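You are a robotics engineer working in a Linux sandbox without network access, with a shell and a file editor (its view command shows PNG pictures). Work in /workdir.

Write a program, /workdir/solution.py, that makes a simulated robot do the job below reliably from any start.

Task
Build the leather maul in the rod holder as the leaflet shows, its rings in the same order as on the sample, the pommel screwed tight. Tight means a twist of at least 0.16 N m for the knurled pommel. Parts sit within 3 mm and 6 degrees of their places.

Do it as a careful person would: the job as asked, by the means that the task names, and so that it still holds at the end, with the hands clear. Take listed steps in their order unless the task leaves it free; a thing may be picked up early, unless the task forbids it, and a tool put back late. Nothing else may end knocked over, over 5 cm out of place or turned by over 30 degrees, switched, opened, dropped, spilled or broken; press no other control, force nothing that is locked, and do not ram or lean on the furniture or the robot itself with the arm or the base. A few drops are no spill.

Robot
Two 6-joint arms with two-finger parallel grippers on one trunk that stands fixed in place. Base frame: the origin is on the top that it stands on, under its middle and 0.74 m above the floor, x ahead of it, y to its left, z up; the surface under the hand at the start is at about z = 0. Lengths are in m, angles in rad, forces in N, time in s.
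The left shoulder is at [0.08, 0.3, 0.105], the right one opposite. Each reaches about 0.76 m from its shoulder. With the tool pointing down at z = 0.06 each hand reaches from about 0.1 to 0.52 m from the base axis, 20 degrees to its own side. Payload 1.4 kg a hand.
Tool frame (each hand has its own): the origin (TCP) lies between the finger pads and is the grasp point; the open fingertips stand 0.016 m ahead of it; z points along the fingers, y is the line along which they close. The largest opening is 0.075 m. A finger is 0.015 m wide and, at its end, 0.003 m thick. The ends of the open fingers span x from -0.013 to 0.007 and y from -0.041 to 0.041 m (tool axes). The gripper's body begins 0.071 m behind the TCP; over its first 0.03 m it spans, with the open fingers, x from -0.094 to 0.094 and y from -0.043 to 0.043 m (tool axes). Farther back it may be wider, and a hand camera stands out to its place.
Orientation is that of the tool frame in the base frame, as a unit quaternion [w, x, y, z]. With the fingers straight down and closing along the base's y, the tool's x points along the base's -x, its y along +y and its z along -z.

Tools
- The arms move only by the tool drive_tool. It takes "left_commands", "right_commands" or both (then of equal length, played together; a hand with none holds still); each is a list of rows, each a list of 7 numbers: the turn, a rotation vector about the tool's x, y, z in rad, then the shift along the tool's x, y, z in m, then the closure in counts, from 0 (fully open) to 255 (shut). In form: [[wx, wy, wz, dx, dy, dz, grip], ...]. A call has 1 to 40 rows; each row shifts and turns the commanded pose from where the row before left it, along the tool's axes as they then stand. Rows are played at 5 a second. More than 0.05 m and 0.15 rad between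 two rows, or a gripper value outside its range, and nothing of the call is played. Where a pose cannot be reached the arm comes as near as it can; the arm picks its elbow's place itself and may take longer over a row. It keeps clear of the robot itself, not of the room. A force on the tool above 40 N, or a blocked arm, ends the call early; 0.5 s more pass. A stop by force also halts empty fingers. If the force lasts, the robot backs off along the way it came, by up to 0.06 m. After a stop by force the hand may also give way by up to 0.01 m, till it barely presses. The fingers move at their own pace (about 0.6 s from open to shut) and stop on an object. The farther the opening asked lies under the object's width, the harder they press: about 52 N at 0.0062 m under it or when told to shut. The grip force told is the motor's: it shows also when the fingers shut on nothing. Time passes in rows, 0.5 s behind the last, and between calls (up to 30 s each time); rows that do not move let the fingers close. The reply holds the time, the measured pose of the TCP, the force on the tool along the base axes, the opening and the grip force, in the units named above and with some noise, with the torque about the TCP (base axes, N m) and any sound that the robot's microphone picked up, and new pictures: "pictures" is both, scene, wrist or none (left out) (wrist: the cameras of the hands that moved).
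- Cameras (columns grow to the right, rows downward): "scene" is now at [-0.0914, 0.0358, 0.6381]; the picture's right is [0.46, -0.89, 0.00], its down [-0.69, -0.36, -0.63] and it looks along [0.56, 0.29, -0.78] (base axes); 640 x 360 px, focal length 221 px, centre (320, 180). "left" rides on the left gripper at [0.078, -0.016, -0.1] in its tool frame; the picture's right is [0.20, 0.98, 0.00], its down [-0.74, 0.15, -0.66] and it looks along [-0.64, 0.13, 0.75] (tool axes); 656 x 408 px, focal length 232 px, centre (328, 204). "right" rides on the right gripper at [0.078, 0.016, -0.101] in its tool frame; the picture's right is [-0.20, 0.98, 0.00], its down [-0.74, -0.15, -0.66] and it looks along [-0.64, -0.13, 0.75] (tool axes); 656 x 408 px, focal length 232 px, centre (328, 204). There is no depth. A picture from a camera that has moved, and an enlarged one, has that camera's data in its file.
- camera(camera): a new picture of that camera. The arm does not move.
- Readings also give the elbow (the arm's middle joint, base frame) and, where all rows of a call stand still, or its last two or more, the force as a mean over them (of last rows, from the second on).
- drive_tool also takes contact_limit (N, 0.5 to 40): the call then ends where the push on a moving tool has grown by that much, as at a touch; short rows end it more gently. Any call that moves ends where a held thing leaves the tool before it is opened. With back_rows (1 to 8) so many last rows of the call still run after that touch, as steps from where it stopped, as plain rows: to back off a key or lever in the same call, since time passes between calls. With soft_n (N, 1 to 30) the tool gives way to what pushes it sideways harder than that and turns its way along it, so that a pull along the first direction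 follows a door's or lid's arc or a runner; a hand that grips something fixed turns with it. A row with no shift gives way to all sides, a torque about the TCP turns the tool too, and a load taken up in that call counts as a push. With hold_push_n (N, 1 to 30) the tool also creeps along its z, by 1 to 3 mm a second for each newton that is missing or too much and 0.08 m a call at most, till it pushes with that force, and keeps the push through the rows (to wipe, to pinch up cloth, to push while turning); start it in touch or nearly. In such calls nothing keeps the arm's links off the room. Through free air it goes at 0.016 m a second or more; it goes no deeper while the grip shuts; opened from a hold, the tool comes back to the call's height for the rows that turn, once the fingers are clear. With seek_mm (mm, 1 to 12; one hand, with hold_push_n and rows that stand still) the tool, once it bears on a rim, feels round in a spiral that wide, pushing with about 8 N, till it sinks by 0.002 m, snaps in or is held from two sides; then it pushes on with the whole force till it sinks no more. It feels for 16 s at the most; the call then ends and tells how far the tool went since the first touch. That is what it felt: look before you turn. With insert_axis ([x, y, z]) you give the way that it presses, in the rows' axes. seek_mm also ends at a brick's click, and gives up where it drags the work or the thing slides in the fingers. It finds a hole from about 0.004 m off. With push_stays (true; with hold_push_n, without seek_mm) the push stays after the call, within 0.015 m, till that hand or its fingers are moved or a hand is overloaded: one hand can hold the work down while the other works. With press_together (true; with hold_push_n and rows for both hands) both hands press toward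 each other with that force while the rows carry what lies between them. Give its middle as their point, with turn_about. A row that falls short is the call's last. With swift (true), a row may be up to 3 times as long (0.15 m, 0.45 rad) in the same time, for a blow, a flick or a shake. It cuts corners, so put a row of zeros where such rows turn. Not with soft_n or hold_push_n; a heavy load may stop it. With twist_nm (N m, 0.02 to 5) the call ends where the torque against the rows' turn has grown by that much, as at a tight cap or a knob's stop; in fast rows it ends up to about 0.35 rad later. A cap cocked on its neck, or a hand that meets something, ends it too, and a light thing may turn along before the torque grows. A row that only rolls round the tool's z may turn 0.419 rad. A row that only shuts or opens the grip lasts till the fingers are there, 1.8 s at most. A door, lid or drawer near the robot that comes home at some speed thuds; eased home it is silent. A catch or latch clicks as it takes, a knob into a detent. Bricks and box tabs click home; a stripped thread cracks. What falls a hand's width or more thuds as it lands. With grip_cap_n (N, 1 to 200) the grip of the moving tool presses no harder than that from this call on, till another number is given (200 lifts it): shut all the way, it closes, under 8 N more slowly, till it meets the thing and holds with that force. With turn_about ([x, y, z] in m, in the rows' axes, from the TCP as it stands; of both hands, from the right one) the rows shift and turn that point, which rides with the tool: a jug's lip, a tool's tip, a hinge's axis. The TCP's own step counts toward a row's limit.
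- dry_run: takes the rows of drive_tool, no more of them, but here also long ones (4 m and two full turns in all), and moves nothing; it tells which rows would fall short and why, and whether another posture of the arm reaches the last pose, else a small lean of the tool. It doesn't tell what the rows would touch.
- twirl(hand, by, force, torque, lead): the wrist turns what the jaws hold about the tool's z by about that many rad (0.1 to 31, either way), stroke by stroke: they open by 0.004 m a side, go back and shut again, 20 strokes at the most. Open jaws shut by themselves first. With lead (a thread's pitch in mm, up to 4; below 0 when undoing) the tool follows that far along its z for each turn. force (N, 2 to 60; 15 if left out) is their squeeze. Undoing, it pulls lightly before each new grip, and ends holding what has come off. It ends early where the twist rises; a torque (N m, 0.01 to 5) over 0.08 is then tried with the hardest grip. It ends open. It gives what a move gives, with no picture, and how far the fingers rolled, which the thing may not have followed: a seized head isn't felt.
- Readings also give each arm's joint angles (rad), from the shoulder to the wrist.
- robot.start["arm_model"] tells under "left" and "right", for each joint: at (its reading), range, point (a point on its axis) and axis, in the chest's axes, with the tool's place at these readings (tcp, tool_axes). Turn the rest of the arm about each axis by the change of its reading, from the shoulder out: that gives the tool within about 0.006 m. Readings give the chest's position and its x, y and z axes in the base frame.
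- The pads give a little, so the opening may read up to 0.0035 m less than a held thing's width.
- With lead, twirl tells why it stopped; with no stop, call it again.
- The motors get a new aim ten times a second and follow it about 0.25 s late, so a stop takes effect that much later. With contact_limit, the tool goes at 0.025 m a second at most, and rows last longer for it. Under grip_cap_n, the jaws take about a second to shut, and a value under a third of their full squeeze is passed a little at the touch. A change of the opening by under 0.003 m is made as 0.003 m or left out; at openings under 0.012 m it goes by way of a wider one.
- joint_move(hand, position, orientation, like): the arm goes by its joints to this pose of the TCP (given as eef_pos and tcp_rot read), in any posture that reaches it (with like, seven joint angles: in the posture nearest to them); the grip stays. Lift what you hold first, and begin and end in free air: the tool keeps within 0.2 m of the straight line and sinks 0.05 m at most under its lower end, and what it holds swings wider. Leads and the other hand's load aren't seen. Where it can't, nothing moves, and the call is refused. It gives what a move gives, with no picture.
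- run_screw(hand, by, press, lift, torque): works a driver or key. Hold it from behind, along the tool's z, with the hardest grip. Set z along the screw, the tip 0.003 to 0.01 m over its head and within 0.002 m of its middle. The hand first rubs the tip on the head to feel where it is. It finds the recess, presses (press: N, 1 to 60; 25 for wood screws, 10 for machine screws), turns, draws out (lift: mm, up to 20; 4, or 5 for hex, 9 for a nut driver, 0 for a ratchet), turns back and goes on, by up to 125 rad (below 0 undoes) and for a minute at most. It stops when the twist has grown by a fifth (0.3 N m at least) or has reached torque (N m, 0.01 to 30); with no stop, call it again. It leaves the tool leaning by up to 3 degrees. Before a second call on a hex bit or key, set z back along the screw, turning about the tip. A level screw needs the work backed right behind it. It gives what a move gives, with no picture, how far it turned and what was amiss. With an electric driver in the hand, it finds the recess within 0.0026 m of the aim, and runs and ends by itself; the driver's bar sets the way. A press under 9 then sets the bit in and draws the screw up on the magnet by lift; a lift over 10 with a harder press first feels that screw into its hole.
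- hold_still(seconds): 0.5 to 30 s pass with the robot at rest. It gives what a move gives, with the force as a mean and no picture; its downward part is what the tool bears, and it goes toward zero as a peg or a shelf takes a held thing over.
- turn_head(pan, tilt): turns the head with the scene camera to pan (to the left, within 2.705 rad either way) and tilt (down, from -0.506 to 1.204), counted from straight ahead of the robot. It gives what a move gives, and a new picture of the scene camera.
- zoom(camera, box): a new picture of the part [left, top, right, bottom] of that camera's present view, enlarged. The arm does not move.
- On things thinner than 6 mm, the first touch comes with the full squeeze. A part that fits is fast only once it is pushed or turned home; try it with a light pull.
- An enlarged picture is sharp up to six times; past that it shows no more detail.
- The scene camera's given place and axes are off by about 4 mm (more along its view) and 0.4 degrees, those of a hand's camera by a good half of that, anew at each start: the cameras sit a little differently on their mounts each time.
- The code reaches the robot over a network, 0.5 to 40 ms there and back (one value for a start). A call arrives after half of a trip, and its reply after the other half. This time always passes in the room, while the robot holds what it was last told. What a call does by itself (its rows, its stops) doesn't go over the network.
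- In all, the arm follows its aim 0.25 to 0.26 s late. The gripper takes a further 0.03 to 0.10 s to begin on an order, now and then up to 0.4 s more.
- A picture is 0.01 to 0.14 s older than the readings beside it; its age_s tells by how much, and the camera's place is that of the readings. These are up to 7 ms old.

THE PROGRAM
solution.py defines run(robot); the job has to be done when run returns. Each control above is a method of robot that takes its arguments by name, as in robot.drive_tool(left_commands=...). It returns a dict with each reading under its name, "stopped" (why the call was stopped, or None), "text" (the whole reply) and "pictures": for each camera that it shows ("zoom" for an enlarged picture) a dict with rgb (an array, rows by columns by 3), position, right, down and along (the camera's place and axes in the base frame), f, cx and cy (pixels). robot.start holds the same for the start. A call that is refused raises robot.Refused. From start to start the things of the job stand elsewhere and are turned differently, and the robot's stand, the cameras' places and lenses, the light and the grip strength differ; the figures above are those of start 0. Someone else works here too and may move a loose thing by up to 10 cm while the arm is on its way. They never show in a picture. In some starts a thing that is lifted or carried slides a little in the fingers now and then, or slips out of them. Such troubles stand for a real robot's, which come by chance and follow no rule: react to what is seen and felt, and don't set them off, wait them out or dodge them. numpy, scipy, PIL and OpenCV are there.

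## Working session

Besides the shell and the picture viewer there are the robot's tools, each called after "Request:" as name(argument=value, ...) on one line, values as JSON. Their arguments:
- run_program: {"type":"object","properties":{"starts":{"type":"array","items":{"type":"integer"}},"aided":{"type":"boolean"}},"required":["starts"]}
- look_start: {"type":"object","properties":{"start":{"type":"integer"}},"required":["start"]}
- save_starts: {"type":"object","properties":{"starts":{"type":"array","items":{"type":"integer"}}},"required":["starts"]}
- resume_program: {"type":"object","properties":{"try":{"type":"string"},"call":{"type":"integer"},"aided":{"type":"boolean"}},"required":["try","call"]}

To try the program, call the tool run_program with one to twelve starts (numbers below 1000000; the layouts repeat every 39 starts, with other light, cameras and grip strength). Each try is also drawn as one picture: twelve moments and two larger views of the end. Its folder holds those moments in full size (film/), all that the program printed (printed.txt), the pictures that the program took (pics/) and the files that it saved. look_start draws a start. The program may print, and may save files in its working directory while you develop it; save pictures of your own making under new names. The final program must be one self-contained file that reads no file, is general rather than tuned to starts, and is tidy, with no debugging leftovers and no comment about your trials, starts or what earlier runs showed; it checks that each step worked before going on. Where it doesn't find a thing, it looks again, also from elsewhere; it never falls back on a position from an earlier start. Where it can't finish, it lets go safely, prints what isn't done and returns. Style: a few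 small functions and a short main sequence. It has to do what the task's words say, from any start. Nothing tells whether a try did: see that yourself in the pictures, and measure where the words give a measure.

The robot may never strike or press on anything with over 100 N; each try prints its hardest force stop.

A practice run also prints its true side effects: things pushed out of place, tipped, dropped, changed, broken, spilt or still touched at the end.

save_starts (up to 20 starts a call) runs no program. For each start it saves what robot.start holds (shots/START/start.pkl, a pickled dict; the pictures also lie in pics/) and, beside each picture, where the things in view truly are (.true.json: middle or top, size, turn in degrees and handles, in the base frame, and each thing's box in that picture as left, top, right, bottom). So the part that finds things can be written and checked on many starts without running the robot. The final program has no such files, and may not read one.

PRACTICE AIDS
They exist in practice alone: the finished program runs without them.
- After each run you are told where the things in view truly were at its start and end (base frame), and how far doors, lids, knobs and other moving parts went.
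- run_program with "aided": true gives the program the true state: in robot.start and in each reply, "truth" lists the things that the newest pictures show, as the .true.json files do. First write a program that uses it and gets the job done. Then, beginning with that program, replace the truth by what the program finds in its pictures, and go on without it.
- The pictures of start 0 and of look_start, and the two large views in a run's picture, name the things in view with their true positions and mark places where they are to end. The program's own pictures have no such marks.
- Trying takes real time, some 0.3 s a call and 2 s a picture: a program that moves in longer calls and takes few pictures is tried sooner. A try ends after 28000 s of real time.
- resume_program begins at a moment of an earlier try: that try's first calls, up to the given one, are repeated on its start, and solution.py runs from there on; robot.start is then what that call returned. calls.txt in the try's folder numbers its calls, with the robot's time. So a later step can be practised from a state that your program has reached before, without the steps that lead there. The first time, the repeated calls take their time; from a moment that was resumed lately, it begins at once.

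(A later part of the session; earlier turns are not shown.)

```bash
cd /workdir; cat src/50_bench.py src/55_plan.py
```

```text
# ---------------------------------------------------------------- what stands where, and ways round it

HOVER = .055


class Bench:
    """Both arms and all that is known to stand round them."""

    def __init__(self, robot):
        self.robot, self.arms = robot, [Arm(robot, hand) for hand in ("left", "right")]
        self.fixed, self.loose, self.built, self.empty, self.order = [], [], [], [], []
        self.setbacks, self.least_gap, self.random, self.sightings = 0, 0., np.random.default_rng(0), {}

    def whim(self):
        """A chance cost, so that a step that has failed is tried in another way."""
        return self.random.random() * min(self.setbacks, 3)

    @property
    def tall(self):
        return [thing for thing in self.fixed if thing.kind in (SAMPLE, LEAFLET)]

    def other(self, arm):
        return self.arms[arm is self.arms[0]]

    def park(self):
        for arm in self.arms:
            self.travel(arm, PARKED)

    def add(self, kind):
        self.built.append(Thing(kind, next_seat(self)))
        self.loose = [thing for thing in self.loose if thing.kind is not ROD]
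        self.setbacks, self.least_gap = 0, 0.

    def survey(self):
        """Looks at the whole bench from the head, with the arms parked."""
        pictures = photograph(self.robot)
        self.wide, view = pictures[0], overhead(pictures)
        self.wood = np.median(view.rgb[550:700, 700:1000], (0, 1))
        scan = Scan(view, self.wood)
        if not self.order:
            self.top, self.fixed = find_top(scan), []
            self.blind(scan)
            fixtures = find_fixtures(scan, self.top)
            self.holder, self.sample, self.pedestal = fixtures[:3]
            self.fixed = [self.top, *fixtures, *find_room(self.top, self.holder), *MOUNTS]
            self.order = ring_order(self.robot, self.wide, self.wood, self.sample.pose)
        self.loose = []
        for thing in self.spot(scan, [kind for kind in (*PARTS, STAND) if self.missing(kind)]):
            self.loose += [thing] * bool(self.missing(thing.kind))

    def calibrate(self, arm):
        """Shows an arm the holder from two sides, so that it learns how far its readings are off."""
        holder, things = self.holder, self.obstacles(arm, parked=True)
        aims = [pointing(arm.bearing(holder.middle) + yaw * DEG, lean * DEG)
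                for yaw in (-20, 0, 20) for lean in (0, 15, 30, 45)]
        qs = [q for q in (arm.solve(Pose(holder.middle - R[:, 2] * .15, R), 10 * DEG) for R in aims) if q is not None]
        gaps = [self.gaps(arm, q, WIDEST, None, things) for q in qs]
        qs = [q for q, gap in zip(qs, gaps) if gap.min() > .03 and gap[:-1].min() > .05]
        for q in max(itertools.combinations(qs, 2), key=lambda pair: norm(pair[0] - pair[1]), default=qs):
            self.travel(arm, q)
            picture = arm.look(holder.middle, 1.4)
            guesses = [holder.pose + shift for shift in (0 * UP, *.022 * COMPASS @ arm.pose.R.T)]
            fits = [fit(picture, HOLDER.shape + SOCKET, guess, .012, .06, .05, [arm.fingers()]) for guess in guesses]
            arm.learn(certain(best_match(fits), HOLDER.name, .45), holder.pose)

    def look_around(self, kind):
        """Looks for a kind of part with the hands' cameras, and pauses after each view."""
        views = (45, -90), (0, -90), (-45, 90), (0, 90), (-60, -90), (90, 90)
        for (swing, roll), arm in itertools.product(views, self.arms):
            side = np.sign(arm.pivots[0, 1]) * DEG
            R = pointing(swing * side, 35 * DEG) @ turn(UP * roll * side)
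            q = arm.solve(Pose(arm.pivots[0] * FLAT + .2 * circle(swing * side) + UP * .28, R))
            if self.gaps(arm, q, WIDEST, None, self.obstacles(arm, parked=True)).min() > .02:
                self.travel(arm, q)
                wide = Picture(self.robot.camera(camera=arm.hand)["pictures"][arm.hand])
                quarters = [enlarge(self.robot, arm.hand, wide, wide.size * k, 1.9) for k in np.ndindex(2, 2)]
                view = overhead([arm.mended(picture) for picture in (wide, *quarters)])
                spots = np.mgrid[0:.5:.01, -.7:.7:.01, 0:1].reshape(3, -1).T
                bare = spots[(self.top.distance(spots) < MM) & (ground(self.fixed, spots) == 0)]
                colours = sample(view.rgb.astype("f4"), view.project(bare))
                scan = Scan(view, np.median(colours[colours.min(1) > 0], 0))
                for thing in self.spot(scan, [kind]):
                    known = any(other.distance(thing.middle) <= .025 for other in self.loose if other.kind is kind)
                    if thing.quality > .5 and not known:
                        self.loose.append(thing)
                yield

    def blind(self, scan):
        """Wipes what is not loose from a scan."""
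        corners = self.top.corners[:4]
        scan.open &= scan.patch(np.vstack([corners, corners + [.3, 0, 0]]))
        for arm in self.arms:
            scan.wipe_arm(arm)
        for thing in MOUNTS + self.built + self.tall:
            scan.wipe(thing)

    def spot(self, scan, kinds):
        """The things of some kinds in a scan, the most certain first; less certain where a hand has found nothing."""
        self.blind(scan)
        seen = find_rod(scan, self.fixed) if ROD in kinds else []
        for thing in (Thing(Kind("boss", HOLDER.shape[1:]), self.holder.pose), self.pedestal, *seen):
            scan.wipe(thing)
        seen += find_round(scan, self.fixed, [kind for kind in kinds if kind is not ROD])
        for thing in seen:
            thing.quality -= .2 * sum(norm(thing.middle - place) < .015 for place in self.empty)
            thing.quality *= self.top.distance(thing.middle * FLAT) < MM
        return sorted((thing for thing in seen if thing.quality > .3), key=lambda thing: -thing.quality)

    def missing(self, kind):
        return kind.count - sum(thing.kind is kind for thing in self.loose + self.built)

    def gaps(self, arm, qs, opening, held, things):
        """For some postures, how far the arm stays from each thing, and last from itself."""
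        points, radii, links = arm.body(qs, opening, held)
        gaps = [(thing.distance(points[:, links > 0]) - radii[links > 0]).min(1) for thing in things]
        near, far = links < 2, links > 2
        own = norm(points[:, near, None] - points[:, None, far]) - radii[near, None] - radii[far]
        ahead = circle(np.atleast_2d(qs)[:, 0] * arm.axes[0, 2])
        wrist = ((points[:, links == 4][:, 0] - arm.pivots[0]) * ahead).sum(1)
        return np.array(gaps + [np.minimum(own.min((1, 2)) + .005, wrist - .055)])

    def obstacles(self, arm, parked=False):
        """All that an arm must keep off, with the other arm as it stands or as it would be parked."""
        other = self.other(arm)
        return self.fixed + self.loose + self.built + [other.balls(PARKED if parked else other.q)]

    def clear(self, arm, start, goal, things):
        """Whether the way that is straight in the joints keeps a margin, which may shrink toward its ends."""
        along = np.linspace(0, span(start, goal), int(span(start, goal) / .02) + 2)
        gaps = self.gaps(arm, np.linspace(start, goal, len(along)), max(arm.opening, arm.width), arm.held, things)
        gaps[-2] -= .015
        ramps = np.minimum(gaps[:, :1] + .12 * along, gaps[:, -1:] + .12 * along[::-1])
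        return (gaps >= np.minimum(ramps - .003, .025)).all()

    def route(self, arm, goal, things):
        """Postures that lead to a goal: straight, or by way of one or two others."""
        if self.clear(arm, arm.q, goal, things):
            return [goal]
        shares, pulls, spreads = self.random.random((3, 300, 1))
        qs = arm.q + shares * (goal - arm.q)
        qs[:, 1:] += (2 * pulls - .7).clip(0, 1) * (TUCKED - qs)[:, 1:]
        qs += spreads * self.random.normal(size=qs.shape) * [.45, .5, .5, .5, .4, .5]
        qs = qs.clip(arm.range[:, 0] + .06, arm.range[:, 1] - .06)
        free = self.gaps(arm, qs, max(arm.opening, arm.width), arm.held, things).min(0) > .028
        qs = np.vstack([arm.q, goal, PARKED, qs[free]])
        clear = cache(lambda i, j: i == j or self.clear(arm, qs[i], qs[j], things))
        lengths = span(arm.q, qs)[:, None] + span(qs[:, None], qs) + span(qs, goal) - .08 * np.eye(len(qs))
        for i, j in zip(*np.unravel_index(np.argsort(lengths, None), lengths.shape)):
            if clear(0, i) and clear(j, 1) and clear(i, j):
                return [qs[i], qs[j], goal]
            if clear.cache_info().misses > 1500:
                return None

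    def travel(self, arm, goal):
        """Moves an arm to a posture; the other one gives way if need be."""
        if goal is None:
            raise Trouble("a pose is out of reach")
        if span(arm.q, goal) < .025:
            return
        things = self.obstacles(arm)
        room = self.gaps(arm, goal, WIDEST, arm.held, things[-1:])[0, 0]
        crowded = room < .05 and span(self.other(arm).q, PARKED) > .025
        way = None if crowded else self.route(arm, goal, things)
        for mover in (self.other(arm), arm):
            if way is None and goal is not PARKED:
                self.travel(mover, PARKED)
                way = self.route(arm, goal, self.obstacles(arm))
        if way is None:
            raise Trouble(f"the {arm.hand} arm has no free way")
        arm.bear(goal)
        arm.refuge = None
        arm.follow([q for a, b in zip([arm.q] + way, way) if span(a, b) for q in arm.sweep(a, b)])

    def reaches(self, arm, place, hold, lifts, things, step=15, spare=4 * DEG):
        """The tool's poses round a place's axis at which it holds a thing there, with their costs, the best first."""
        poses = [place @ spin @ hold.pose.inverse for spin in headings(0, 360, step)]
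        ways = [(pose, [pose + UP * lift for lift in lifts] + [pose + standoff(hold.kind, pose)]) for pose in poses]
        ways = [(pose, way) for pose, way in ways if arm.solve(way[0]) is not None]
        found = [(pose, [arm.solve(stop, spare) for stop in way]) for pose, way in ways]
        found = [(pose, qs) for pose, qs in found if all(q is not None for q in qs)]
        if not found:
            return []
        qs = np.array([qs for _, qs in found])
        gaps = self.gaps(arm, qs.reshape(-1, 6), gape(hold.kind), None, things).reshape(-1, *qs.shape[:2]).min(2)
        below = [isinstance(thing, Thing) and thing.corners[:, 2].max() < place.p[2] + .002 for thing in things]
        room = gaps[~np.array([*below, False])].min(0)
        strain = (((qs - arm.range.mean(1)) / np.ptp(arm.range, axis=1) * 2) ** 4)[..., 1:].sum(2).max(1)
        costs = strain + 2 * (1 - room / .02).clip(0) ** 2 + .2 * abs(qs[:, 0, 5])
        options = [(cost, pose) for cost, (pose, _), gap in zip(costs, found, gaps.min(0)) if gap > self.least_gap]
        return sorted(options, key=lambda option: option[0])


def gape(kind):
    return min(2 * kind.waist + .026, WIDEST)


def standoff(kind, pose):
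    """The way back from a pose at which the fingers are round a part."""
    return -pose.axis * .07 if kind is ROD else UP * HOVER


def span(a, b):
    """About how far the hand goes between two postures."""
    return norm((b - a) * [.45, .45, .35, .25, .2, .12])


# ---------------------------------------------------------------- choosing a hand and a grip

SEAT = .021
PROTRUSION = .066
BITES = {DISC: (2, 6), COLLAR: (0, 2), RING: (0, 3), WASHER: (-3, 0), POMMEL: (4, 8)}


def holds(kind):
    """Ways to hold a kind of part, as its pose in the tool's frame, with their costs."""
    if kind is ROD:
        level = itertools.product((62, 68, 76, 86, 100, 116), (.062, .054, .07, .1))
        for lean, height in [*level, (53, .14), (45, .155), (128, .05)]:
            R = pointing(0, lean * DEG)
            tool = Pose(UP * height - R @ [0, 0, .004], R)
            yield abs(height - .06) * 30 + abs(lean - 62) / 30, Thing(kind, tool.inverse)
        return
    for lean, bite in itertools.product((35, 29, 40, 45, 15, 0, -15, -28, -38), BITES[kind]):
        R = pointing(0, lean * DEG)
        corner = np.array([-.002 * np.sign(lean), 0, bite * MM])
        tool = Pose(corner - R @ FINGER[2 + (lean <= 0)], R)
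        yield abs(lean - 35) / 15 + (bite != BITES[kind][0]), Thing(kind, tool.inverse)


def next_seat(bench):
    """Where the next part comes to rest."""
    height = SEAT + ROD.shape[1].z[-1] + sum(part.kind.height for part in bench.built[1:]) if bench.built else SEAT
    return bench.holder.pose + UP * height


def tip_of(bench):
    return Pose(bench.holder.pose.p + UP * (SEAT + ROD.height))


def plunge(bench):
    """How far down the rod a hand can bring the next part."""
    return np.clip(tip_of(bench).p[2] - next_seat(bench).p[2], .018, PROTRUSION) - .009


def stations(bench, arm, hold, spare, step=15):
    """The tool's poses at which a held part stands in the socket or on the rod's tip."""
    things = [thing for thing in bench.obstacles(arm, parked=True) if thing not in bench.built[:1]]
    if hold.kind is ROD:
        arm.view.pose = arm.mount
        nearer = unit((hold.pose.inverse @ arm.mount.p) * FLAT) * .02
        in_sight = arm.view.shows(arm.view.project(hold.pose @ (nearer - UP * .003)))
        return bench.reaches(arm, next_seat(bench), hold, (0, HOVER), things, step, spare) if in_sight else []
    return bench.reaches(arm, tip_of(bench), hold, (0, -plunge(bench)), things, step, spare)


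def cramped(bench, pose):
    return min(norm((arm.pivots[0] - pose.p) * FLAT) for arm in bench.arms) < .25


def picks(bench, parts, ways):
    """The picks (part, arm, hold, tool's pose) of some parts in some ways (cost, arm, hold), the best first."""
    found = []
    for part, (cost, arm, hold) in itertools.product(parts, ways):
        things = [thing for thing in bench.obstacles(arm, parked=True) if thing is not part]
        if norm((part.pose.p - arm.pivots[0]) * FLAT) < .75:
            cost += 3 * max(.6 - part.quality, 0) + bench.whim()
            options = bench.reaches(arm, part.pose, hold, (.004, .025, HOVER), things)
            found += [(cost + extra + bench.whim(), part, arm, hold, pose) for extra, pose in options]
    return [pick[1:] for pick in sorted(found, key=lambda pick: pick[0])]


def allowed_picks(bench, parts, ways):
    """Those picks that the robot allows; it is asked about a few that are close to an arm's base."""
    asked = 0
    for part, arm, hold, pose in picks(bench, parts, ways):
        asked += cramped(bench, pose)
        if not cramped(bench, pose) or (asked < 20 or asked % 4 == 0) and arm.allowed(pose, standoff(part.kind, pose)):
            yield part, arm, hold, pose


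def serving(bench, kind):
    """The ways (cost, arm, hold) in which a kind of part can be brought to its place."""
    least = 5 if kind is ROD else 1
    ways = [(cost, arm, hold, stations(bench, arm, hold, 7 * DEG)) for arm in bench.arms for cost, hold in holds(kind)]
    ways = [(cost + found[least - 1][0], arm, hold) for cost, arm, hold, found in ways if len(found) >= least]
    return sorted(ways, key=lambda way: way[0])


def free_poses(bench, part, attitudes, arms):
    """Poses at which a part could rest on level ground with room round it, the handiest for some arms first."""
    others = [other for other in bench.fixed + bench.loose + bench.built
              if other not in (part, bench.top) and other.kind is not MAT]
    spiral = circle(np.arange(12) * 2.6)
    skin = np.vstack([np.linspace(UP * solid.z[0], UP * solid.z[-1], 12) + solid.r.max() * spiral
                      for solid in part.kind.shape])
    spots = np.mgrid[.12:.5:.03, -.6:.7:.03, 0:1].reshape(3, -1).T
    spots[:, 2] = ground(bench.fixed, spots)
    found = []
    for attitude in attitudes:
        points = spots[:, None] + attitude @ skin
        room = np.min([other.distance(points) for other in others], (0, 2))
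        around = points[:, :, None] * FLAT + .015 * COMPASS
        level = np.ptp(ground(bench.fixed, around), axis=(1, 2)) == 0
        level &= (bench.top.distance(around).max((1, 2)) < MM) & (around[..., 0].min((1, 2)) > .07)
        costs = sum((norm((spots - arm.pivots[0]) * FLAT) - .36) ** 2 for arm in arms) - room.clip(0, .06) / 4
        free = level & (room > .025)
        found += [(cost, attitude + spot) for cost, spot in zip(costs[free], spots[free])]
    return [pose for _, pose in sorted(found, key=lambda pair: pair[0])]


def set_down(bench, part, arm, hold, then):
    """Where to put a part so that it can then be picked up in one of some ways: the part there, and the tool's pose."""
    things = [thing for thing in bench.obstacles(arm, parked=True) if thing is not part]
    arms = {arm, *(way[1] for way in then[:1])}
    for attitudes in [headings(0, 1, 1)] + [lying(30)] * (part.kind is ROD):
        for pose in free_poses(bench, part, attitudes, arms)[:40 * len(attitudes)]:
            thing = Thing(part.kind, pose, part.colour)
            options = bench.reaches(arm, pose, hold, (.01, HOVER), things)
            options = [tool for _, tool in options if not cramped(bench, tool)]
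            if options and (not then or any(not cramped(bench, pick[3]) for pick in picks(bench, [thing], then[:12]))):
                return thing, options[0]


def confusion(bench, eye):
    """A cost for a view in which the sample stands behind the rod."""
    return max(1 - angle((tip_of(bench).p - eye) * FLAT, (bench.sample.pose.p - eye) * FLAT) / (15 * DEG), 0)


def watch_posture(bench, arm):
    """A posture from which an arm's camera sees the rod's tip across the other hand's line of sight."""
    tip, things, worker = tip_of(bench).p, bench.obstacles(arm), bench.other(arm)
    line, spots = unit(worker.pose.axis * FLAT), tip + .02 * COMPASS
    options = []
    choices = range(-90, 91, 15), (.2, .27, .34), (0, -25, 25, -50, 50), (55, 65)
    for swing, radius, yaw, lean in itertools.product(*choices):
        heading = arm.bearing(tip) + swing * DEG
        place = arm.pivots[0] * FLAT + radius * circle(heading) + UP * .32
        pose = Pose(place, pointing(heading + yaw * DEG, lean * DEG))
        eye = pose @ arm.mount
        right, down, along = eye.inverse @ tip
        in_view = abs(right) < .9 * along and .2 * along + .06 < -down < .85 * along - .04
        q = arm.solve(pose, 4 * DEG) if in_view and norm(pose.p - tip) > .14 else None
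        if q is not None:
            view_cost = abs(unit((tip - eye.p) * FLAT) @ line) + 2 * norm(tip - eye.p)
            cost = view_cost + radius + .2 * span(arm.q, q) + abs(yaw) / 300
            options.append((cost + confusion(bench, eye.p) + .3 * bench.whim(), q, eye.p))
    for _, q, eye in sorted(options, key=lambda option: option[0]):
        if bench.gaps(arm, q, WIDEST, None, things).min() > .025 and things[-1].distance(arm.forward(q).p) > .09:
            if not things[-1].hides(spots, eye).any() and bench.gaps(arm, q, WIDEST, None, things[-1:])[0, 0] > .06:
                return q
```

```bash
cd /workdir; cat src/60_pick.py src/70_fit.py
```

```text
# ---------------------------------------------------------------- picking up and putting down

def slack(across, height, tilt=.02, spin=.1):
    return np.array([across * MM, across * MM, height * MM, tilt, tilt, spin])


def mate(hold, near, place):
    """The tool's pose, close to another, at which what it holds stands at a place."""
    R = align(near.R @ hold.pose.axis, place.axis) @ near.R
    return Pose(place.p - R @ hold.pose.p, R)


def rise(arm):
    """Draws a hand up and back from where it starts, over the standing rod and under the shelf."""
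    steps = {"left": [(0, .15, 5), (0, .215, 21), (0, .3, 42)],
             "right": [(0, .125, 25), (.05, .2, 38), (.07, .3, 45)]}[arm.hand]
    arm.drive([Pose(arm.pose.p * FLAT + [-back, 0, height], pointing(0, lean * DEG)) for back, height, lean in steps])
    arm.follow(arm.sweep(arm.q, PARKED))


def locate(bench, arm, part, shift, tilt, zoom, others=()):
    """The pose of a part as the hand's camera sees it, near the known one or one of some others."""
    if part.kind is ROD:
        picture, shape = arm.look(part.pose @ (UP * .035), zoom * .7), ROD.shape[1:]
    else:
        picture, shape = arm.look(part.middle, zoom), part.kind.shape
    covers = [arm.fingers(), *((thing.kind.shape, thing.pose) for thing in bench.tall)]
    pose, quality = best_match(fit(picture, shape, guess, shift, tilt, covers=covers) for guess in (part.pose, *others))
    if quality < .4:
        bench.empty.append(part.middle)
        raise Trouble(f"the {part.kind.name} is not where it was")
    return pose


def way_out(bench, arm):
    """Straight up, or else first low along the rod's length and away from what it lies under or beside."""
    lift, rod = arm.pose + UP * HOVER, arm.pose @ arm.held.pose
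    line = rod @ np.linspace(UP * 0, UP * ROD.height, 20)

    def room(start, shift):
        points = line + np.linspace(start, start + shift, 5)[1:, None]
        return np.min([thing.distance(points) for thing in bench.tall], (0, 2))

    if arm.held.kind is not ROD or rod.axis[2] > .7 or room(UP * 0, UP * HOVER).min() > .02:
        return [lift]
    backs = [np.cross(UP, rod.axis) * side - rod.axis * FLAT * .13 for side in (-.03, 0, .03)]
    back = max(backs, key=lambda back: room(UP * .02, back).sum())
    return [arm.pose + UP * .02, arm.pose + UP * .03 + back, lift + back]


def pick(bench, part, arm, hold, pose):
    """Finds a part with the hand's camera, grips it and lifts it."""
    away, expected = standoff(part.kind, pose), part.pose
    arm.opening = gape(part.kind)
    bench.travel(arm, arm.solve(pose + away))
    rests = [] if part.kind is ROD else resting(bench.fixed, part.kind, expected.p)
    others = [rest for rest in rests if rest.axis @ expected.axis < .98]
    part.pose = arm.learn(locate(bench, arm, part, leeway(UP, .008, .011), .06, 2.5, others), expected)
    above = mate(hold, pose, part.pose) + away
    astray = norm(part.pose.p - expected.p) > .035 or angle(part.pose.axis, expected.axis) > 12 * DEG
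    if astray or arm.solve(above, 0) is None:
        raise Misjudged(f"the {part.kind.name} lies otherwise than it seemed")
    arm.refuge = above
    arm.glide([arm.refuge + away * share for share in (-.15, -.6)], .02)
    part.pose = locate(bench, arm, part, .003, .03, 3.5)
    goal = mate(hold, pose, part.pose)
    arm.glide([goal + away * .33, goal + away * .1], .008)
    arm.nudge(goal + UP * .003, hold.pose @ (UP * norm(hold.pose.p)), slack(1.2, 1.5, .03), 3)
    arm.glide([goal + UP * -.003], .004)
    arm.jaws(0, grip_cap_n=part.kind.squeeze)
    check_grip(arm, part.kind)
    bench.loose.remove(part)
    arm.held, arm.refuge = Thing(part.kind, hold.pose, part.colour), None
    arm.bear(arm.q)
    arm.glide(way_out(bench, arm), .015, .6)
    check_grip(arm, part.kind)


def check_grip(arm, kind):
    if abs(arm.width - 2 * kind.waist + .001) > .005:
        raise Trouble(f"the {kind.name} is not in the fingers")


def see_held(arm, picture, slide, covers=()):
    """Measures how a part sits in the fingers, where it may have slid by about so much, and gives its pose."""
    kind, guess, covers = arm.held.kind, arm.pose @ arm.held.pose, [arm.fingers(), *covers]
    check_grip(arm, kind)
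    if kind is ROD:
        fits = [fit(picture, kind.shape, guess, leeway(guess.axis, .004, .003), .03, .08, covers)]
        for spin in headings(-30, 30, 15) if slide > .005 else ():
            fits.append(fit(picture, kind.shape, guess @ spin, leeway(guess.axis, slide, .004), .08, .12, covers))
    else:
        shift = leeway(arm.pose.R[:, 1], slide / 2, slide)
        fits = [fit(picture, kind.shape, guess, shift, (.02, 30 * slide), covers=covers)]
    arm.held.pose = arm.pose.inverse @ certain(best_match(fits), f"{kind.name} in the fingers", .4)
    return arm.pose @ arm.held.pose


def inspect(arm):
    """Looks for a part in the fingers after it has been carried."""
    if arm.held.kind is ROD:
        return see_held(arm, arm.look(arm.pose @ arm.held.pose @ (UP * .01), 1.6), .02)
    return see_held(arm, arm.look(arm.pose @ arm.held.middle, 3), .005)


def release(arm):
    """Opens the fingers and draws them clear of what they held."""
    kind = arm.held.kind
    arm.jaws(gape(kind))
    arm.held = None
    arm.bear(arm.q)
    arm.glide([arm.pose + standoff(kind, arm.pose)], .012, .5)


def put_down(bench, arm, then=()):
    """Stands what a hand holds on a free place."""
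    with suppress(Trouble):
        inspect(arm)
    found = set_down(bench, arm.held, arm, arm.held, then)
    if not found:
        raise Trouble(f"there is no place for the {arm.held.kind.name}")
    thing, pose = found
    bench.travel(arm, arm.solve(pose + UP * HOVER))
    with suppress(Trouble):
        inspect(arm)
    pose = mate(arm.held, pose, thing.pose)
    arm.glide([pose + UP * .015])
    arm.nudge(pose + UP * .013, arm.held.pose.p, slack(4, 3, .015), 2)
    arm.press(-UP, 2, 3)
    bench.loose.append(thing)
    release(arm)


def fetch(bench, parts, ways):
    """Picks up one of some parts in one of some ways, if need be after bringing it within reach. Gives the arm."""
    choice = next(allowed_picks(bench, parts, ways), None)
    if choice is None:
        bench.park()
        choice = next(allowed_picks(bench, parts, ways), None)
    if choice is None:
        any_way = [(cost, arm, hold) for arm in bench.arms for cost, hold in holds(parts[0].kind)]
        relays = allowed_picks(bench, parts, any_way)
        relay = next((relay for relay in itertools.islice(relays, 12) if set_down(bench, *relay[:3], ways)), None)
        if relay:
            pick(bench, *relay)
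            put_down(bench, relay[1], ways)
            choice = next(allowed_picks(bench, bench.loose[-1:], ways), None)
    if choice is None:
        bench.empty += [part.middle for part in parts if bench.least_gap]
        bench.least_gap = -.005
        raise Trouble(f"the {parts[0].kind.name} is out of reach")
    pick(bench, *choice)
    return choice[1]


# ---------------------------------------------------------------- putting the maul together

def stack(parts, origin):
    """The top of a stack of parts as plain cylinders, measured from an origin."""
    return [Solid([(part.kind.radius / MM, ((part.pose.p - origin.p)[2] + z) / MM) for z in (0, part.kind.height)])
            for part in parts[-4:]]


class Aim:
    """The mouth at which a held part has to enter, as the hand sees it."""

    def __init__(self, bench, arm, mouth, step):
        options = [(cost + confusion(bench, (pose @ arm.mount).p) + bench.whim(), pose)
                   for cost, pose in stations(bench, arm, arm.held, 3 * DEG, step)]
        if not options:
            raise Trouble(f"the {arm.held.kind.name} cannot be brought to its place in this grip")
        self.bench, self.arm, self.mouth = bench, arm, mouth
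        self.station = min(options, key=lambda option: option[0])[1]

    def pose(self, height):
        """The tool's pose with the part so high over the mouth."""
        return mate(self.arm.held, self.station, self.mouth + self.mouth.axis * height)

    def enter(self):
        """Centres the part over the mouth and lowers it in."""
        arm = self.arm
        for _ in range(4):
            for doubt in (.002, .001, .001, .001, .001):
                miss = self.look(doubt)
                if norm(miss * FLAT) < self.play and miss[2] < .005:
                    break
                arm.nudge(self.pose(.003), arm.held.pose.p, slack(.4, 1, spin=self.twist))
            arm.refuge = self.pose(.04)
            arm.nudge(self.pose(-.003), arm.held.pose.p, slack(.4, 1, .05), 1)
            depth = self.push()
            if depth > .0035:
                return
            arm.glide([arm.pose + UP * (.008 + depth)], .006)
        raise Trouble(f"the {arm.held.kind.name} does not go in")


class SocketAim(Aim):
    """The rod's hexagon and the holder's socket."""
    play, twist = .0006, .012

    def __init__(self, bench, arm):
        inspect(arm)
        super().__init__(bench, arm, bench.holder.pose + UP * HOLDER.height, 60)

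    def pose(self, height):
        poses = [self.mouth @ (spin + UP * height) @ self.arm.held.pose.inverse for spin in headings(0, 360, 60)]
        return min(poses, key=lambda pose: angle(pose.axis, self.station.axis))

    def look(self, doubt, zoom=2):
        """Measures anew, and gives the rod's foot from the mouth; without doubt, the mouth stays as it was seen."""
        arm, holder = self.arm, self.mouth @ Pose(-UP * HOLDER.height)
        picture = arm.look(arm.pose @ arm.held.pose.p, zoom)
        rod = see_held(arm, picture, .004, [(HOLDER.shape[1:], holder)])
        if doubt:
            seen = fit(picture, HOLDER.shape + SOCKET, holder, doubt, 6 * doubt, 6 * doubt, [(ROD.shape, rod)])
            holder = certain(seen, HOLDER.name, .4)
            self.mouth = holder @ Pose(UP * HOLDER.height)
        return self.mouth.inverse @ rod.p

    def approach(self):
        """Carries the rod to just over the socket, by way of a place from which the whole holder is in sight."""
        arm, back = self.arm, -unit(self.station.axis * FLAT) * .025
        self.bench.travel(arm, arm.solve(self.pose(.044)))
        inspect(arm)
        arm.refuge = self.pose(.044)
        arm.glide([self.pose(.026) + back])
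        self.look(.01, 1.4)
        arm.glide([self.pose(.012) + back])
        self.look(.003, 1.7)
        arm.glide([self.pose(.008)], .008)

    def push(self):
        """Pushes on, a little harder if the hexagon sticks, and gives how deep it is."""
        for height in (-.007, -.01):
            self.arm.glide([self.pose(height)], .004)
            depth = -self.look(0)[2]
            if not .0015 < depth < .005:
                break
        return depth


class TipAim(Aim):
    """A part and the rod's tip; their distance from the hand is checked from the side by the other hand."""
    play, twist = .0007, .1

    def __init__(self, bench, arm):
        tip, self.watcher = tip_of(bench), bench.other(arm)
        super().__init__(bench, arm, bench.sightings.get((arm, "own"), tip), 15)
        self.side, self.stack = bench.sightings.get((self.watcher, "side"), tip), stack(bench.built[1:], tip)

    def look(self, doubt, first=False):
        """Measures anew, and gives the held part's place from the tip."""
        arm = self.arm
        picture = arm.look((arm.pose @ arm.held.pose.p + self.mouth.p) / 2 - UP * .015 * first, 1.8 if first else 3.5)
        part = see_held(arm, picture, .005 if first else .002)
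        covers = [(arm.held.kind.shape, part), arm.fingers()] + [(self.stack, self.mouth)] * (not first)
        seen = fit(picture, TIP + self.stack * first, self.mouth, doubt, min(6 * doubt, .035), covers=covers)
        tip = certain(seen, "rod's tip")
        self.mouth = Pose(part @ self.from_side(part, tip, unit(tip.p - picture.pose.p), first), tip.R)
        self.bench.sightings.update({(arm, "own"): self.mouth, (self.watcher, "side"): self.side})
        return self.mouth.inverse @ part.p

    def from_side(self, part, tip, ray, first):
        """The tip's place from the part, with what the own camera cannot tell along its ray taken from the side."""
        kind, fingers = self.arm.held.kind, [Placed(self.arm.fingers()[0][0], self.arm.held.pose.inverse)]
        side = Pose(self.side.p, align(tip.axis, self.side.axis) @ tip.R)
        guess, ray = side @ tip.inverse @ part, side.R @ tip.R.T @ ray
        sight = side.p - self.watcher.pose @ self.watcher.mount.p
        picture = self.watcher.look((side.p + guess.p) / 2, min(norm(sight) * (9 if first else 21), 6))
        if first:
            rod = [Placed(solid, part.inverse @ tip) for solid in TIP + self.stack]
            rough = certain(fit(picture, kind.shape + fingers + rod, guess, .014, .04, .04), "rod from the side", .3)
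            seen = fit(picture, kind.shape + fingers, rough, leeway(sight, .008, .003), .04, .04)
        else:
            seen = fit(picture, kind.shape, guess, leeway(sight, .003, .0015), (0, .03), covers=[(fingers, guess)])
        seen = certain(seen, f"{kind.name} from the side", .25)
        side += seen.p - guess.p
        shift = np.transpose([ray * .0025, unit(np.cross(UP, sight)) * .0005, UP * .0015]) * (1 + first)
        covers = [(kind.shape + fingers, seen)] + [(self.stack, side)] * (not first)
        found = fit(picture, TIP + self.stack * first, side, shift, .015 * (1 + first), covers=covers)
        self.side = certain(found, "rod's tip from the side", .3)
        return seen.inverse @ self.side.p

    def approach(self):
        """Carries the part to just over the tip."""
        self.bench.travel(self.arm, self.arm.solve(self.pose(.04)))
        self.bench.travel(self.watcher, watch_posture(self.bench, self.watcher))
        self.look(.011, True)
        self.arm.refuge = self.pose(.04)
        self.arm.glide([self.pose(.03), self.pose(.012)])

    def push(self):
        """Pushes on, and gives how deep the tip is in the part. A pommel that has gone on must not be lifted again."""
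        arm = self.arm
        arm.glide([self.pose(-.009)], .004)
        if arm.held.kind is not POMMEL:
            see_held(arm, arm.look(arm.pose @ arm.held.middle, 3.5), .002)
        part = self.mouth.inverse @ arm.pose @ arm.held.pose
        return -part.p[2] if arm.held.kind is POMMEL or norm(part.p * FLAT) < .004 and part.axis[2] > .97 else 0


def seat_rod(bench, arm):
    """Stands the rod with its hexagon in the holder's socket."""
    aim = SocketAim(bench, arm)
    aim.approach()
    aim.enter()
    arm.glide([aim.pose(SEAT - HOLDER.height)], .004)
    arm.refuge = None
    bench.loose.append(Thing(ROD, next_seat(bench)))
    release(arm)


def thread(bench, arm):
    """Puts a part on the rod and lets it slide home."""
    aim = TipAim(bench, arm)
    aim.approach()
    aim.enter()
    arm.glide([aim.pose(0) + UP * -plunge(bench)], .01)
    arm.jaws(gape(arm.held.kind))
    arm.held = None
    arm.bear(arm.q)
    arm.glide([arm.refuge], .02, .7)


def landed(bench, kind):
    """Whether the head's camera sees the next part in its place."""
    place, rod = next_seat(bench), [(ROD.shape, bench.built[0].pose)] if bench.built else []
    pixel = bench.wide.project(place @ (UP * kind.height / 2))
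    picture = enlarge(bench.robot, "scene", bench.wide, pixel, 2.5 if kind is ROD else 6)
    if kind is POMMEL:
        return kind.off_colour(band_colour(picture, bench.wood, place, .02)) < .33
    arms = [([arm.balls(arm.q) for arm in bench.arms], Pose(np.zeros(3)))]
    shift = np.transpose([UP * .008, unit(np.cross(UP, place.p - picture.pose.p)) * .002, np.zeros(3)])
    pose, quality = fit(picture, ROD.shape[1:] if kind is ROD else kind.shape, place, shift, covers=rod + arms)
    return quality > .42 and norm(pose.p - place.p) < .005
```

```bash
cd /workdir; cat src/80_screw.py src/90_main.py; cat dev/tr.py
```

```text
# ---------------------------------------------------------------- screwing the pommel down

TWIST = .25


def longest_stroke(bench):
    """The arm and hold that turn the pommel farthest, and the tool's poses at that turn's start, middle and end."""
    options, pommel = [], bench.built[-1]
    for arm, lean in itertools.product(bench.arms, (50, 60, 70)):
        R = pointing(0, lean * DEG)
        hold = Thing(POMMEL, Pose(UP * .012 - R @ [0, 0, .008], R).inverse)
        things = [thing for thing in bench.obstacles(arm, parked=True) if thing not in (pommel, bench.built[0])]
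        poses = [pose for _, pose in bench.reaches(arm, pommel.pose, hold, (0, .015), things, 5)]
        poses.sort(key=lambda pose: -np.arctan2(pose.axis[1], pose.axis[0]))
        breaks = [k for k in range(1, len(poses)) if angle(poses[k].axis, poses[k - 1].axis) > 6 * DEG]
        for run in np.split(np.array(poses), breaks):
            options += [(len(run) - lean / 5 + 2 * bench.whim(), arm, hold, run)] * (len(run) > 6)
    if not options:
        raise Trouble("the pommel cannot be turned")
    _, arm, hold, run = max(options, key=lambda option: option[0])
    return arm, hold, list(run[[1, len(run) // 2, -2]])


class Strokes:
    """Clockwise strokes of one hand round the pommel's axis."""

    def __init__(self, bench):
        self.bench, self.gap, self.stack = bench, .006, stack(bench.built[:-1], bench.built[-1].pose)
        self.arm, self.hold, self.poses = longest_stroke(bench)

    def look(self, pose, doubt, zoom=3):
        """Measures the gap to the washer, and gives the tool's pose close to another that is centred on the pommel."""
        arm, guess = self.arm, pose @ self.hold.pose
        picture = arm.look(guess.p, zoom)
        pommel = certain(fit(picture, POMMEL.shape, guess, doubt, covers=[arm.fingers()]), "pommel on the rod", .3)
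        covers, shift = [arm.fingers(), (POMMEL.shape, pommel)], leeway(guess.axis, max(doubt / 2, .003), .0005)
        top, quality = fit(picture, self.stack, pommel + guess.axis * -self.gap, shift, 5 * doubt, covers=covers)
        if quality > .25:
            self.gap, pommel.R = (top.inverse @ pommel.p)[2], top.R
        return mate(self.hold, pose, pommel)

    def approach(self):
        """Lowers the open fingers round the pommel at the stroke's end, and measures on the way to its start."""
        arm, end = self.arm, self.poses[-1]
        arm.opening = WIDEST
        self.bench.travel(arm, arm.solve(end + UP * HOVER))
        error = self.look(end, .011, 1.8) @ end.inverse
        for k in (2, 1, 0):
            pose = error @ self.poses[k]
            arm.refuge = pose + UP * HOVER
            arm.glide([pose])
            pose = self.look(pose, .004)
            error, self.poses[k] = pose @ self.poses[k].inverse, pose

    def turn(self):
        """Grips, turns, lets go and goes back. Tells whether the pommel resisted."""
        arm, resisted = self.arm, False
        arm.nudge(self.poses[0], self.hold.middle, slack(1.5, 2, .03), 2)
        arm.jaws(0, grip_cap_n=30)
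        check_grip(arm, POMMEL)
        try:
            arm.glide(self.poses[1:], twist_nm=TWIST)
        except Stopped as stop:
            resisted = "torque" in str(stop)
        arm.jaws(gape(POMMEL))
        arm.glide(self.poses[:1], .0135)
        shift = self.look(self.poses[0], .002).p - self.poses[0].p
        self.poses = [pose + shift for pose in self.poses]
        return resisted


def tighten(bench):
    """Turns the pommel for as long as it sinks, until it is down at the washer and has twice resisted the twist."""
    strokes, resisted, gaps = Strokes(bench), 0, []
    strokes.approach()
    while resisted < 2:
        resisted += strokes.turn() and strokes.gap < .0035
        gaps.append(strokes.gap)
        if resisted < 2 and len(gaps) > 9 and min(gaps[:-9]) - min(gaps) < .0003:
            raise Trouble("the pommel neither sinks nor comes tight")


# ---------------------------------------------------------------- the job

MOST_SETBACKS = 25


def sequence(bench):
    """The parts in the order in which they go on: kind and leather."""
    rings = [(RING, name) for name in bench.order]
    return [(ROD, None)] + [(DISC, None)] * DISC.count + [(COLLAR, None), *rings, (WASHER, None), (POMMEL, None)]


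def find(bench, kind, name):
    """The loose parts of a kind and a leather; if none is known, the hands look for one."""
    for _ in itertools.chain([None], bench.look_around(kind)):
        parts = [part for part in bench.loose if part.kind is kind and (name is None or leather(part.colour) == name)]
        if parts:
            return parts
    raise Trouble(f"no {kind.name} of the right kind is in sight")


def back_off(arm):
    """Draws a hand clear of its work; it opens unless it carries something."""
    if arm.held and arm.width < .002:
        arm.held = None
    if not arm.held and not arm.opening:
        arm.jaws(max(arm.width + .02, .05))
    arm.bear(arm.q)
    refuge, arm.refuge = arm.refuge, None
    with suppress(Trouble):
        if refuge:
            arm.glide([refuge], enough=0)


def add_part(bench, kind, name):
    """Fetches the next part and puts it in its place."""
    parts, ways = find(bench, kind, name), serving(bench, kind)
    try:
        arm = fetch(bench, parts, ways)
    except Misjudged:
        arm = fetch(bench, parts, ways)
    place = seat_rod if kind is ROD else thread
    try:
        place(bench, arm)
    except Trouble:
        back_off(arm)
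        if not arm.held:
            raise
        bench.setbacks += 1
        place(bench, arm)
    if not landed(bench, kind):
        bench.park()
        if not landed(bench, kind):
            raise Trouble(f"the {kind.name} is not in its place")
    bench.add(kind)


def clear_hands(bench):
    for arm in bench.arms:
        back_off(arm)
        if arm.held:
            put_down(bench, arm)
    bench.park()


def take_stock(bench):
    """Empties the hands and sees how far the maul is and where the parts are."""
    clear_hands(bench)
    bench.built = [part for part in bench.built if part.kind is not POMMEL]
    if bench.order:
        kind, _ = sequence(bench)[len(bench.built)]
        if landed(bench, kind):
            bench.add(kind)
    if len(bench.built) < len(sequence(bench)):
        bench.survey()


def build(bench):
    take_stock(bench)
    for arm in bench.arms:
        if not arm.offsets.any():
            with suppress(Trouble):
                bench.calibrate(arm)
    for kind, name in sequence(bench)[len(bench.built):]:
        add_part(bench, kind, name)
    tighten(bench)
    clear_hands(bench)


def run(robot):
    bench, troubles = Bench(robot), (Trouble, robot.Refused)
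    for arm in bench.arms:
        with suppress(*troubles):
            rise(arm)
    for _ in range(MOST_SETBACKS):
        try:
            build(bench)
            print("The maul is built and its pommel is tight.")
            return
        except troubles as trouble:
            print(f"Setback: {trouble}.")
            bench.setbacks += 1
    with suppress(*troubles):
        clear_hands(bench)
    count = sum(kind.count for kind in PARTS)
    print(f"Not done: {len(bench.built)} of {count} parts are in place, and the pommel is not tight.")


# ================= dev tracing
import time,pickle,base64,traceback,dataclasses
np.set_printoptions(precision=2, suppress=True, linewidth=200)
_log=open('log.txt','w',buffering=1);_fits=open('fits.pkl','wb');CALLS=[0];_N=[0];_t0=time.time();RT=[0.]
def log(*a): print(*a,file=_log)
def enc(o):
    if isinstance(o,(list,tuple)): return [enc(x) for x in o]
    if dataclasses.is_dataclass(o): return {'@':type(o).__name__,**{f.name:enc(getattr(o,f.name)) for f in dataclasses.fields(o)}}
    return o
def _name(shape):
    for k in(*PARTS,HOLDER,SAMPLE):
        if shape[0] is k.shape[0] or k is ROD and shape[0] is k.shape[1]: return k.name.split()[-1]
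    return 'tip' if shape[0] is TIP[0] else '?'
_fit=fit;_enlarge=enlarge
def enlarge(robot,camera,view,pixel,zoom):
    p=_enlarge(robot,camera,view,pixel,zoom);p.call=CALLS[0];p.cam=camera;return p
def fit(picture,shape,guess,shift,tilt=0.,spin=0.,covers=()):
    pose,q=_fit(picture,shape,guess,shift,tilt,spin,covers)
    if hasattr(picture,'call'):
        import sys;who=sys._getframe(1);who=(who.f_back if who.f_code.co_name[0]=="<" else who);who=(who.f_back if who.f_code.co_name=="best_match" else who).f_code.co_name
        pickle.dump(dict(call=picture.call,who=who,name=_name(shape),cam=(picture.pose.p,picture.pose.R),args=enc([shape,guess,shift,tilt,spin,list(covers)]),pose=enc(pose),q=q),_fits);_fits.flush()
        log('   fit #%d'%picture.call,picture.cam[0],who,_name(shape),'q%.2f'%q,'d',(pose.p-guess.p)*1e3,'tilt %.1f'%(angle(pose.axis,guess.axis)/DEG))
    return pose,q
def trace(cls,name,fmt=None):
    f=getattr(cls,name) if cls else globals()[name]
    def g(*a,**k):
        r=f(*a,**k);log(' ',name,'#%d'%CALLS[0],*(fmt(a,r) if fmt else ()));return r
    setattr(cls,name,g) if cls else globals().__setitem__(name,g)
class Count:
    def __init__(s,r): s.r=r;s.start=r.start;s.Refused=r.Refused
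    def __getattr__(s,n):
        def f(**k):
            CALLS[0]+=1
            try: r=getattr(s.r,n)(**k)
            except s.Refused as e: log('  REFUSED #%d'%CALLS[0],n,e);raise
            RT[0]=r.get('time',RT[0])
            N=[l for l in r["text"].split("\n") if l and not l.startswith(("left_","right_","chest","head","time","left joints","right joints",'stops so far','picture','camera','zoom')) and 'joints allow' not in l]
            if N and n not in('zoom','camera','turn_head'): log('  NOTE #%d'%CALLS[0],n,N,*[r[h+'_torque'] for h in('left','right') if 'torque grew' in r['text']])
            return r
        return f
_init=Trouble.__init__
def _tinit(s,*a): _init(s,*a);log('TROUBLE #%d'%CALLS[0],*a)
Trouble.__init__=_tinit
for _c in(TipAim,SocketAim): trace(_c,'look',lambda a,r:('miss',r*1e3,'held',a[0].arm.held.pose.p*1e3));trace(_c,'push',lambda a,r:(r,))
trace(Strokes,'look',lambda a,r:('gap %.2f'%(a[0].gap*1e3),r.p*1e3,(r.p-a[0].arm.pose.p)*1e3));trace(Strokes,'turn',lambda a,r:(r,))
trace(Arm,'nudge',lambda a,r:((a[1]@a[2]-a[0].pose@a[2])*1e3,))
trace(Arm,'glide',lambda a,r:((a[1][-1].p-a[0].pose.p)*1e3,a[0].reply[a[0].hand+'_ft_force'],a[0].reply[a[0].hand+'_torque']))
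trace(Arm,'learn',lambda a,r:(a[0].hand,'miss',(a[2].p-a[1].p)*1e3,'%.1f'%(angle(a[1].axis,a[2].axis)/DEG),'->',(a[2].p-r.p)*1e3,(a[0].offsets/DEG).round(1),(a[0].shift[:2]*1e3).round()))
trace(Arm,'press',lambda a,r:(a[0].pose.p*1e3,))
trace(Arm,'jaws',lambda a,r:(a[0].width,))
trace(None,'landed',lambda a,r:(r,))
trace(Bench,'survey',lambda a,r:(a[0].order,'\n    '+'; '.join('%s %s %.2f'%(leather(t.colour) if t.kind is RING else t.kind.name.split()[-1],(t.pose.p*1e3).round().astype(int),t.quality)+' tilt%d'%(angle(t.pose.axis,UP)/DEG)*int(t.pose.axis[2]<.99) for t in a[0].loose)))
_travel=Bench.travel
def _tr(b,arm,goal):
    c=CALLS[0];_travel(b,arm,goal)
    if CALLS[0]>c: log('  travel #%d'%CALLS[0],arm.hand,arm.pose.p*1e3,(arm.forward(goal).p-arm.pose.p)*1e3)
Bench.travel=_tr
_pick=pick
def pick(b,part,arm,hold,pose):
    log('  PICK',arm.hand,part.pose.p*1e3,'lean %.0f'%(angle(pose.axis,-UP)/DEG),'heading %.0f'%(np.arctan2(pose.axis[1],pose.axis[0])/DEG),hold.pose.p*1e3);return _pick(b,part,arm,hold,pose)
def dump(b,name):
    f=lambda L:[(t.kind.name,t.pose.p,t.pose.R,t.colour,t.quality) for t in L]
    w=b.wide;pickle.dump(dict(fixed=f(b.fixed[1:-7]),loose=f(b.loose),built=f(b.built),far=b.top.corners.max(0),wood=b.wood,order=b.order,call=CALLS[0],
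        arms=[(a.told.p,a.told.R,a.opening,a.mount.p,a.mount.R,a.q) for a in b.arms],
        wide=dict(f=w.f,cx=w.centre[0],cy=w.centre[1],position=w.pose.p,right=w.pose.R[:,0],down=w.pose.R[:,1],along=w.pose.R[:,2])),open(name,'wb'))
_add=add_part
def add_part(b,kind,name):
    log('STEP',len(b.built),kind.name,name,'#%d'%CALLS[0],'sim %.0f real %.0f'%(RT[0],time.time()-_t0));dump(b,'state%02d.pkl'%len(b.built));return _add(b,kind,name)
_tighten=tighten
def tighten(b):
    log('STEP tighten #%d'%CALLS[0],'sim %.0f real %.0f'%(RT[0],time.time()-_t0));dump(b,'state19.pkl');return _tighten(b)
_run=run
def run(robot):
    global print
    import builtins;_print=builtins.print
    def print(*a,**k):
        if k: return _print(*a,**k)
        _print('PRINT',*a,file=_log);_print(*a)
    try: _run(Count(robot))
    except Exception as e: log(traceback.format_exc());print('CRASH',repr(e))
    log('END #%d'%CALLS[0],'sim %.0f real %.0f'%(RT[0],time.time()-_t0))
```

```bash
cd /workdir/dev; cat t12.py; python t12.py 47_265 665 16 left; sed -n 1,5p ../runs/047_start265/calls.txt | cut -c1-200; ls ../runs/047_start265 | head -40
```

```text
from rp import *
# nearest obstacles of an arm at the tool pose of a fit call: run call step hand
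a,n,k,h=sys.argv[1],int(sys.argv[2]),int(sys.argv[3]),int(sys.argv[4]);d=rdir(a);F=[F for F in fits(d) if F['call']==n][0];A=args(F);tool=A[5][0][1];part=dec(F['pose'])
b=bench_at(a,k);arm=b.arms[h];L=[l for l in open(d+'/log.txt') if l.startswith('  learn') and arm.hand in l and int(l.split('#')[1].split()[0])<=n][-1]
import re
v=[np.array(x.split(),float) for x in re.findall(r'\[([^\]]*)\]',L)];arm.offsets=v[2]*DEG;arm.shift=np.r_[v[3]*1e-3,0]
print('tool',tool.p*1e3,'lean',angle(tool.axis,-UP)/DEG,'part',part.p*1e3)
for dz in (0,-.015,-.03):
    q=arm.solve(tool+UP*dz,-5*DEG);pts,r,links=arm.body(q,.062);print(dz,(q/DEG).round())
    for t in b.fixed+b.built+b.loose+[b.other(arm).balls(b.other(arm).q)]:
        g=t.distance(pts[0][links>0])-r[links>0]
        if g.min()<.04: i=g.argmin();print('    ',getattr(getattr(t,'kind',0),'name','other arm'),'%.0f'%(g.min()*1e3),'link',links[links>0][i],pts[0][links>0][i]*1e3,'%.0f'%(r[links>0][i]*1e3))
1 2.0 s drive_tool
2 6.1 s drive_tool
3 8.7 s drive_tool
4 12.8 s drive_tool
5 14.0 s turn_head
calls.txt
film
film.png
fits.pkl
log.txt
pics
printed.txt
solution.py
state00.pkl
state01.pkl
state02.pkl
state03.pkl
state04.pkl
state05.pkl
state06.pkl
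state07.pkl
state08.pkl
state09.pkl
state10.pkl
state11.pkl
state12.pkl
state13.pkl
state14.pkl
state15.pkl
state16.pkl
state17.pkl
state18.pkl
state19.pklTraceback (most recent call last):
  File "/workdir/dev/t12.py", line 3, in <module>
    a,n,k,h=sys.argv[1],int(sys.argv[2]),int(sys.argv[3]),int(sys.argv[4]);d=rdir(a);F=[F for F in fits(d) if F['call']==n][0];A=args(F);tool=A[5][0][1];part=dec(F['pose'])
                                                          ~~~^^^^^^^^^^^^^
ValueError: invalid literal for int() with base 10: 'left'
```

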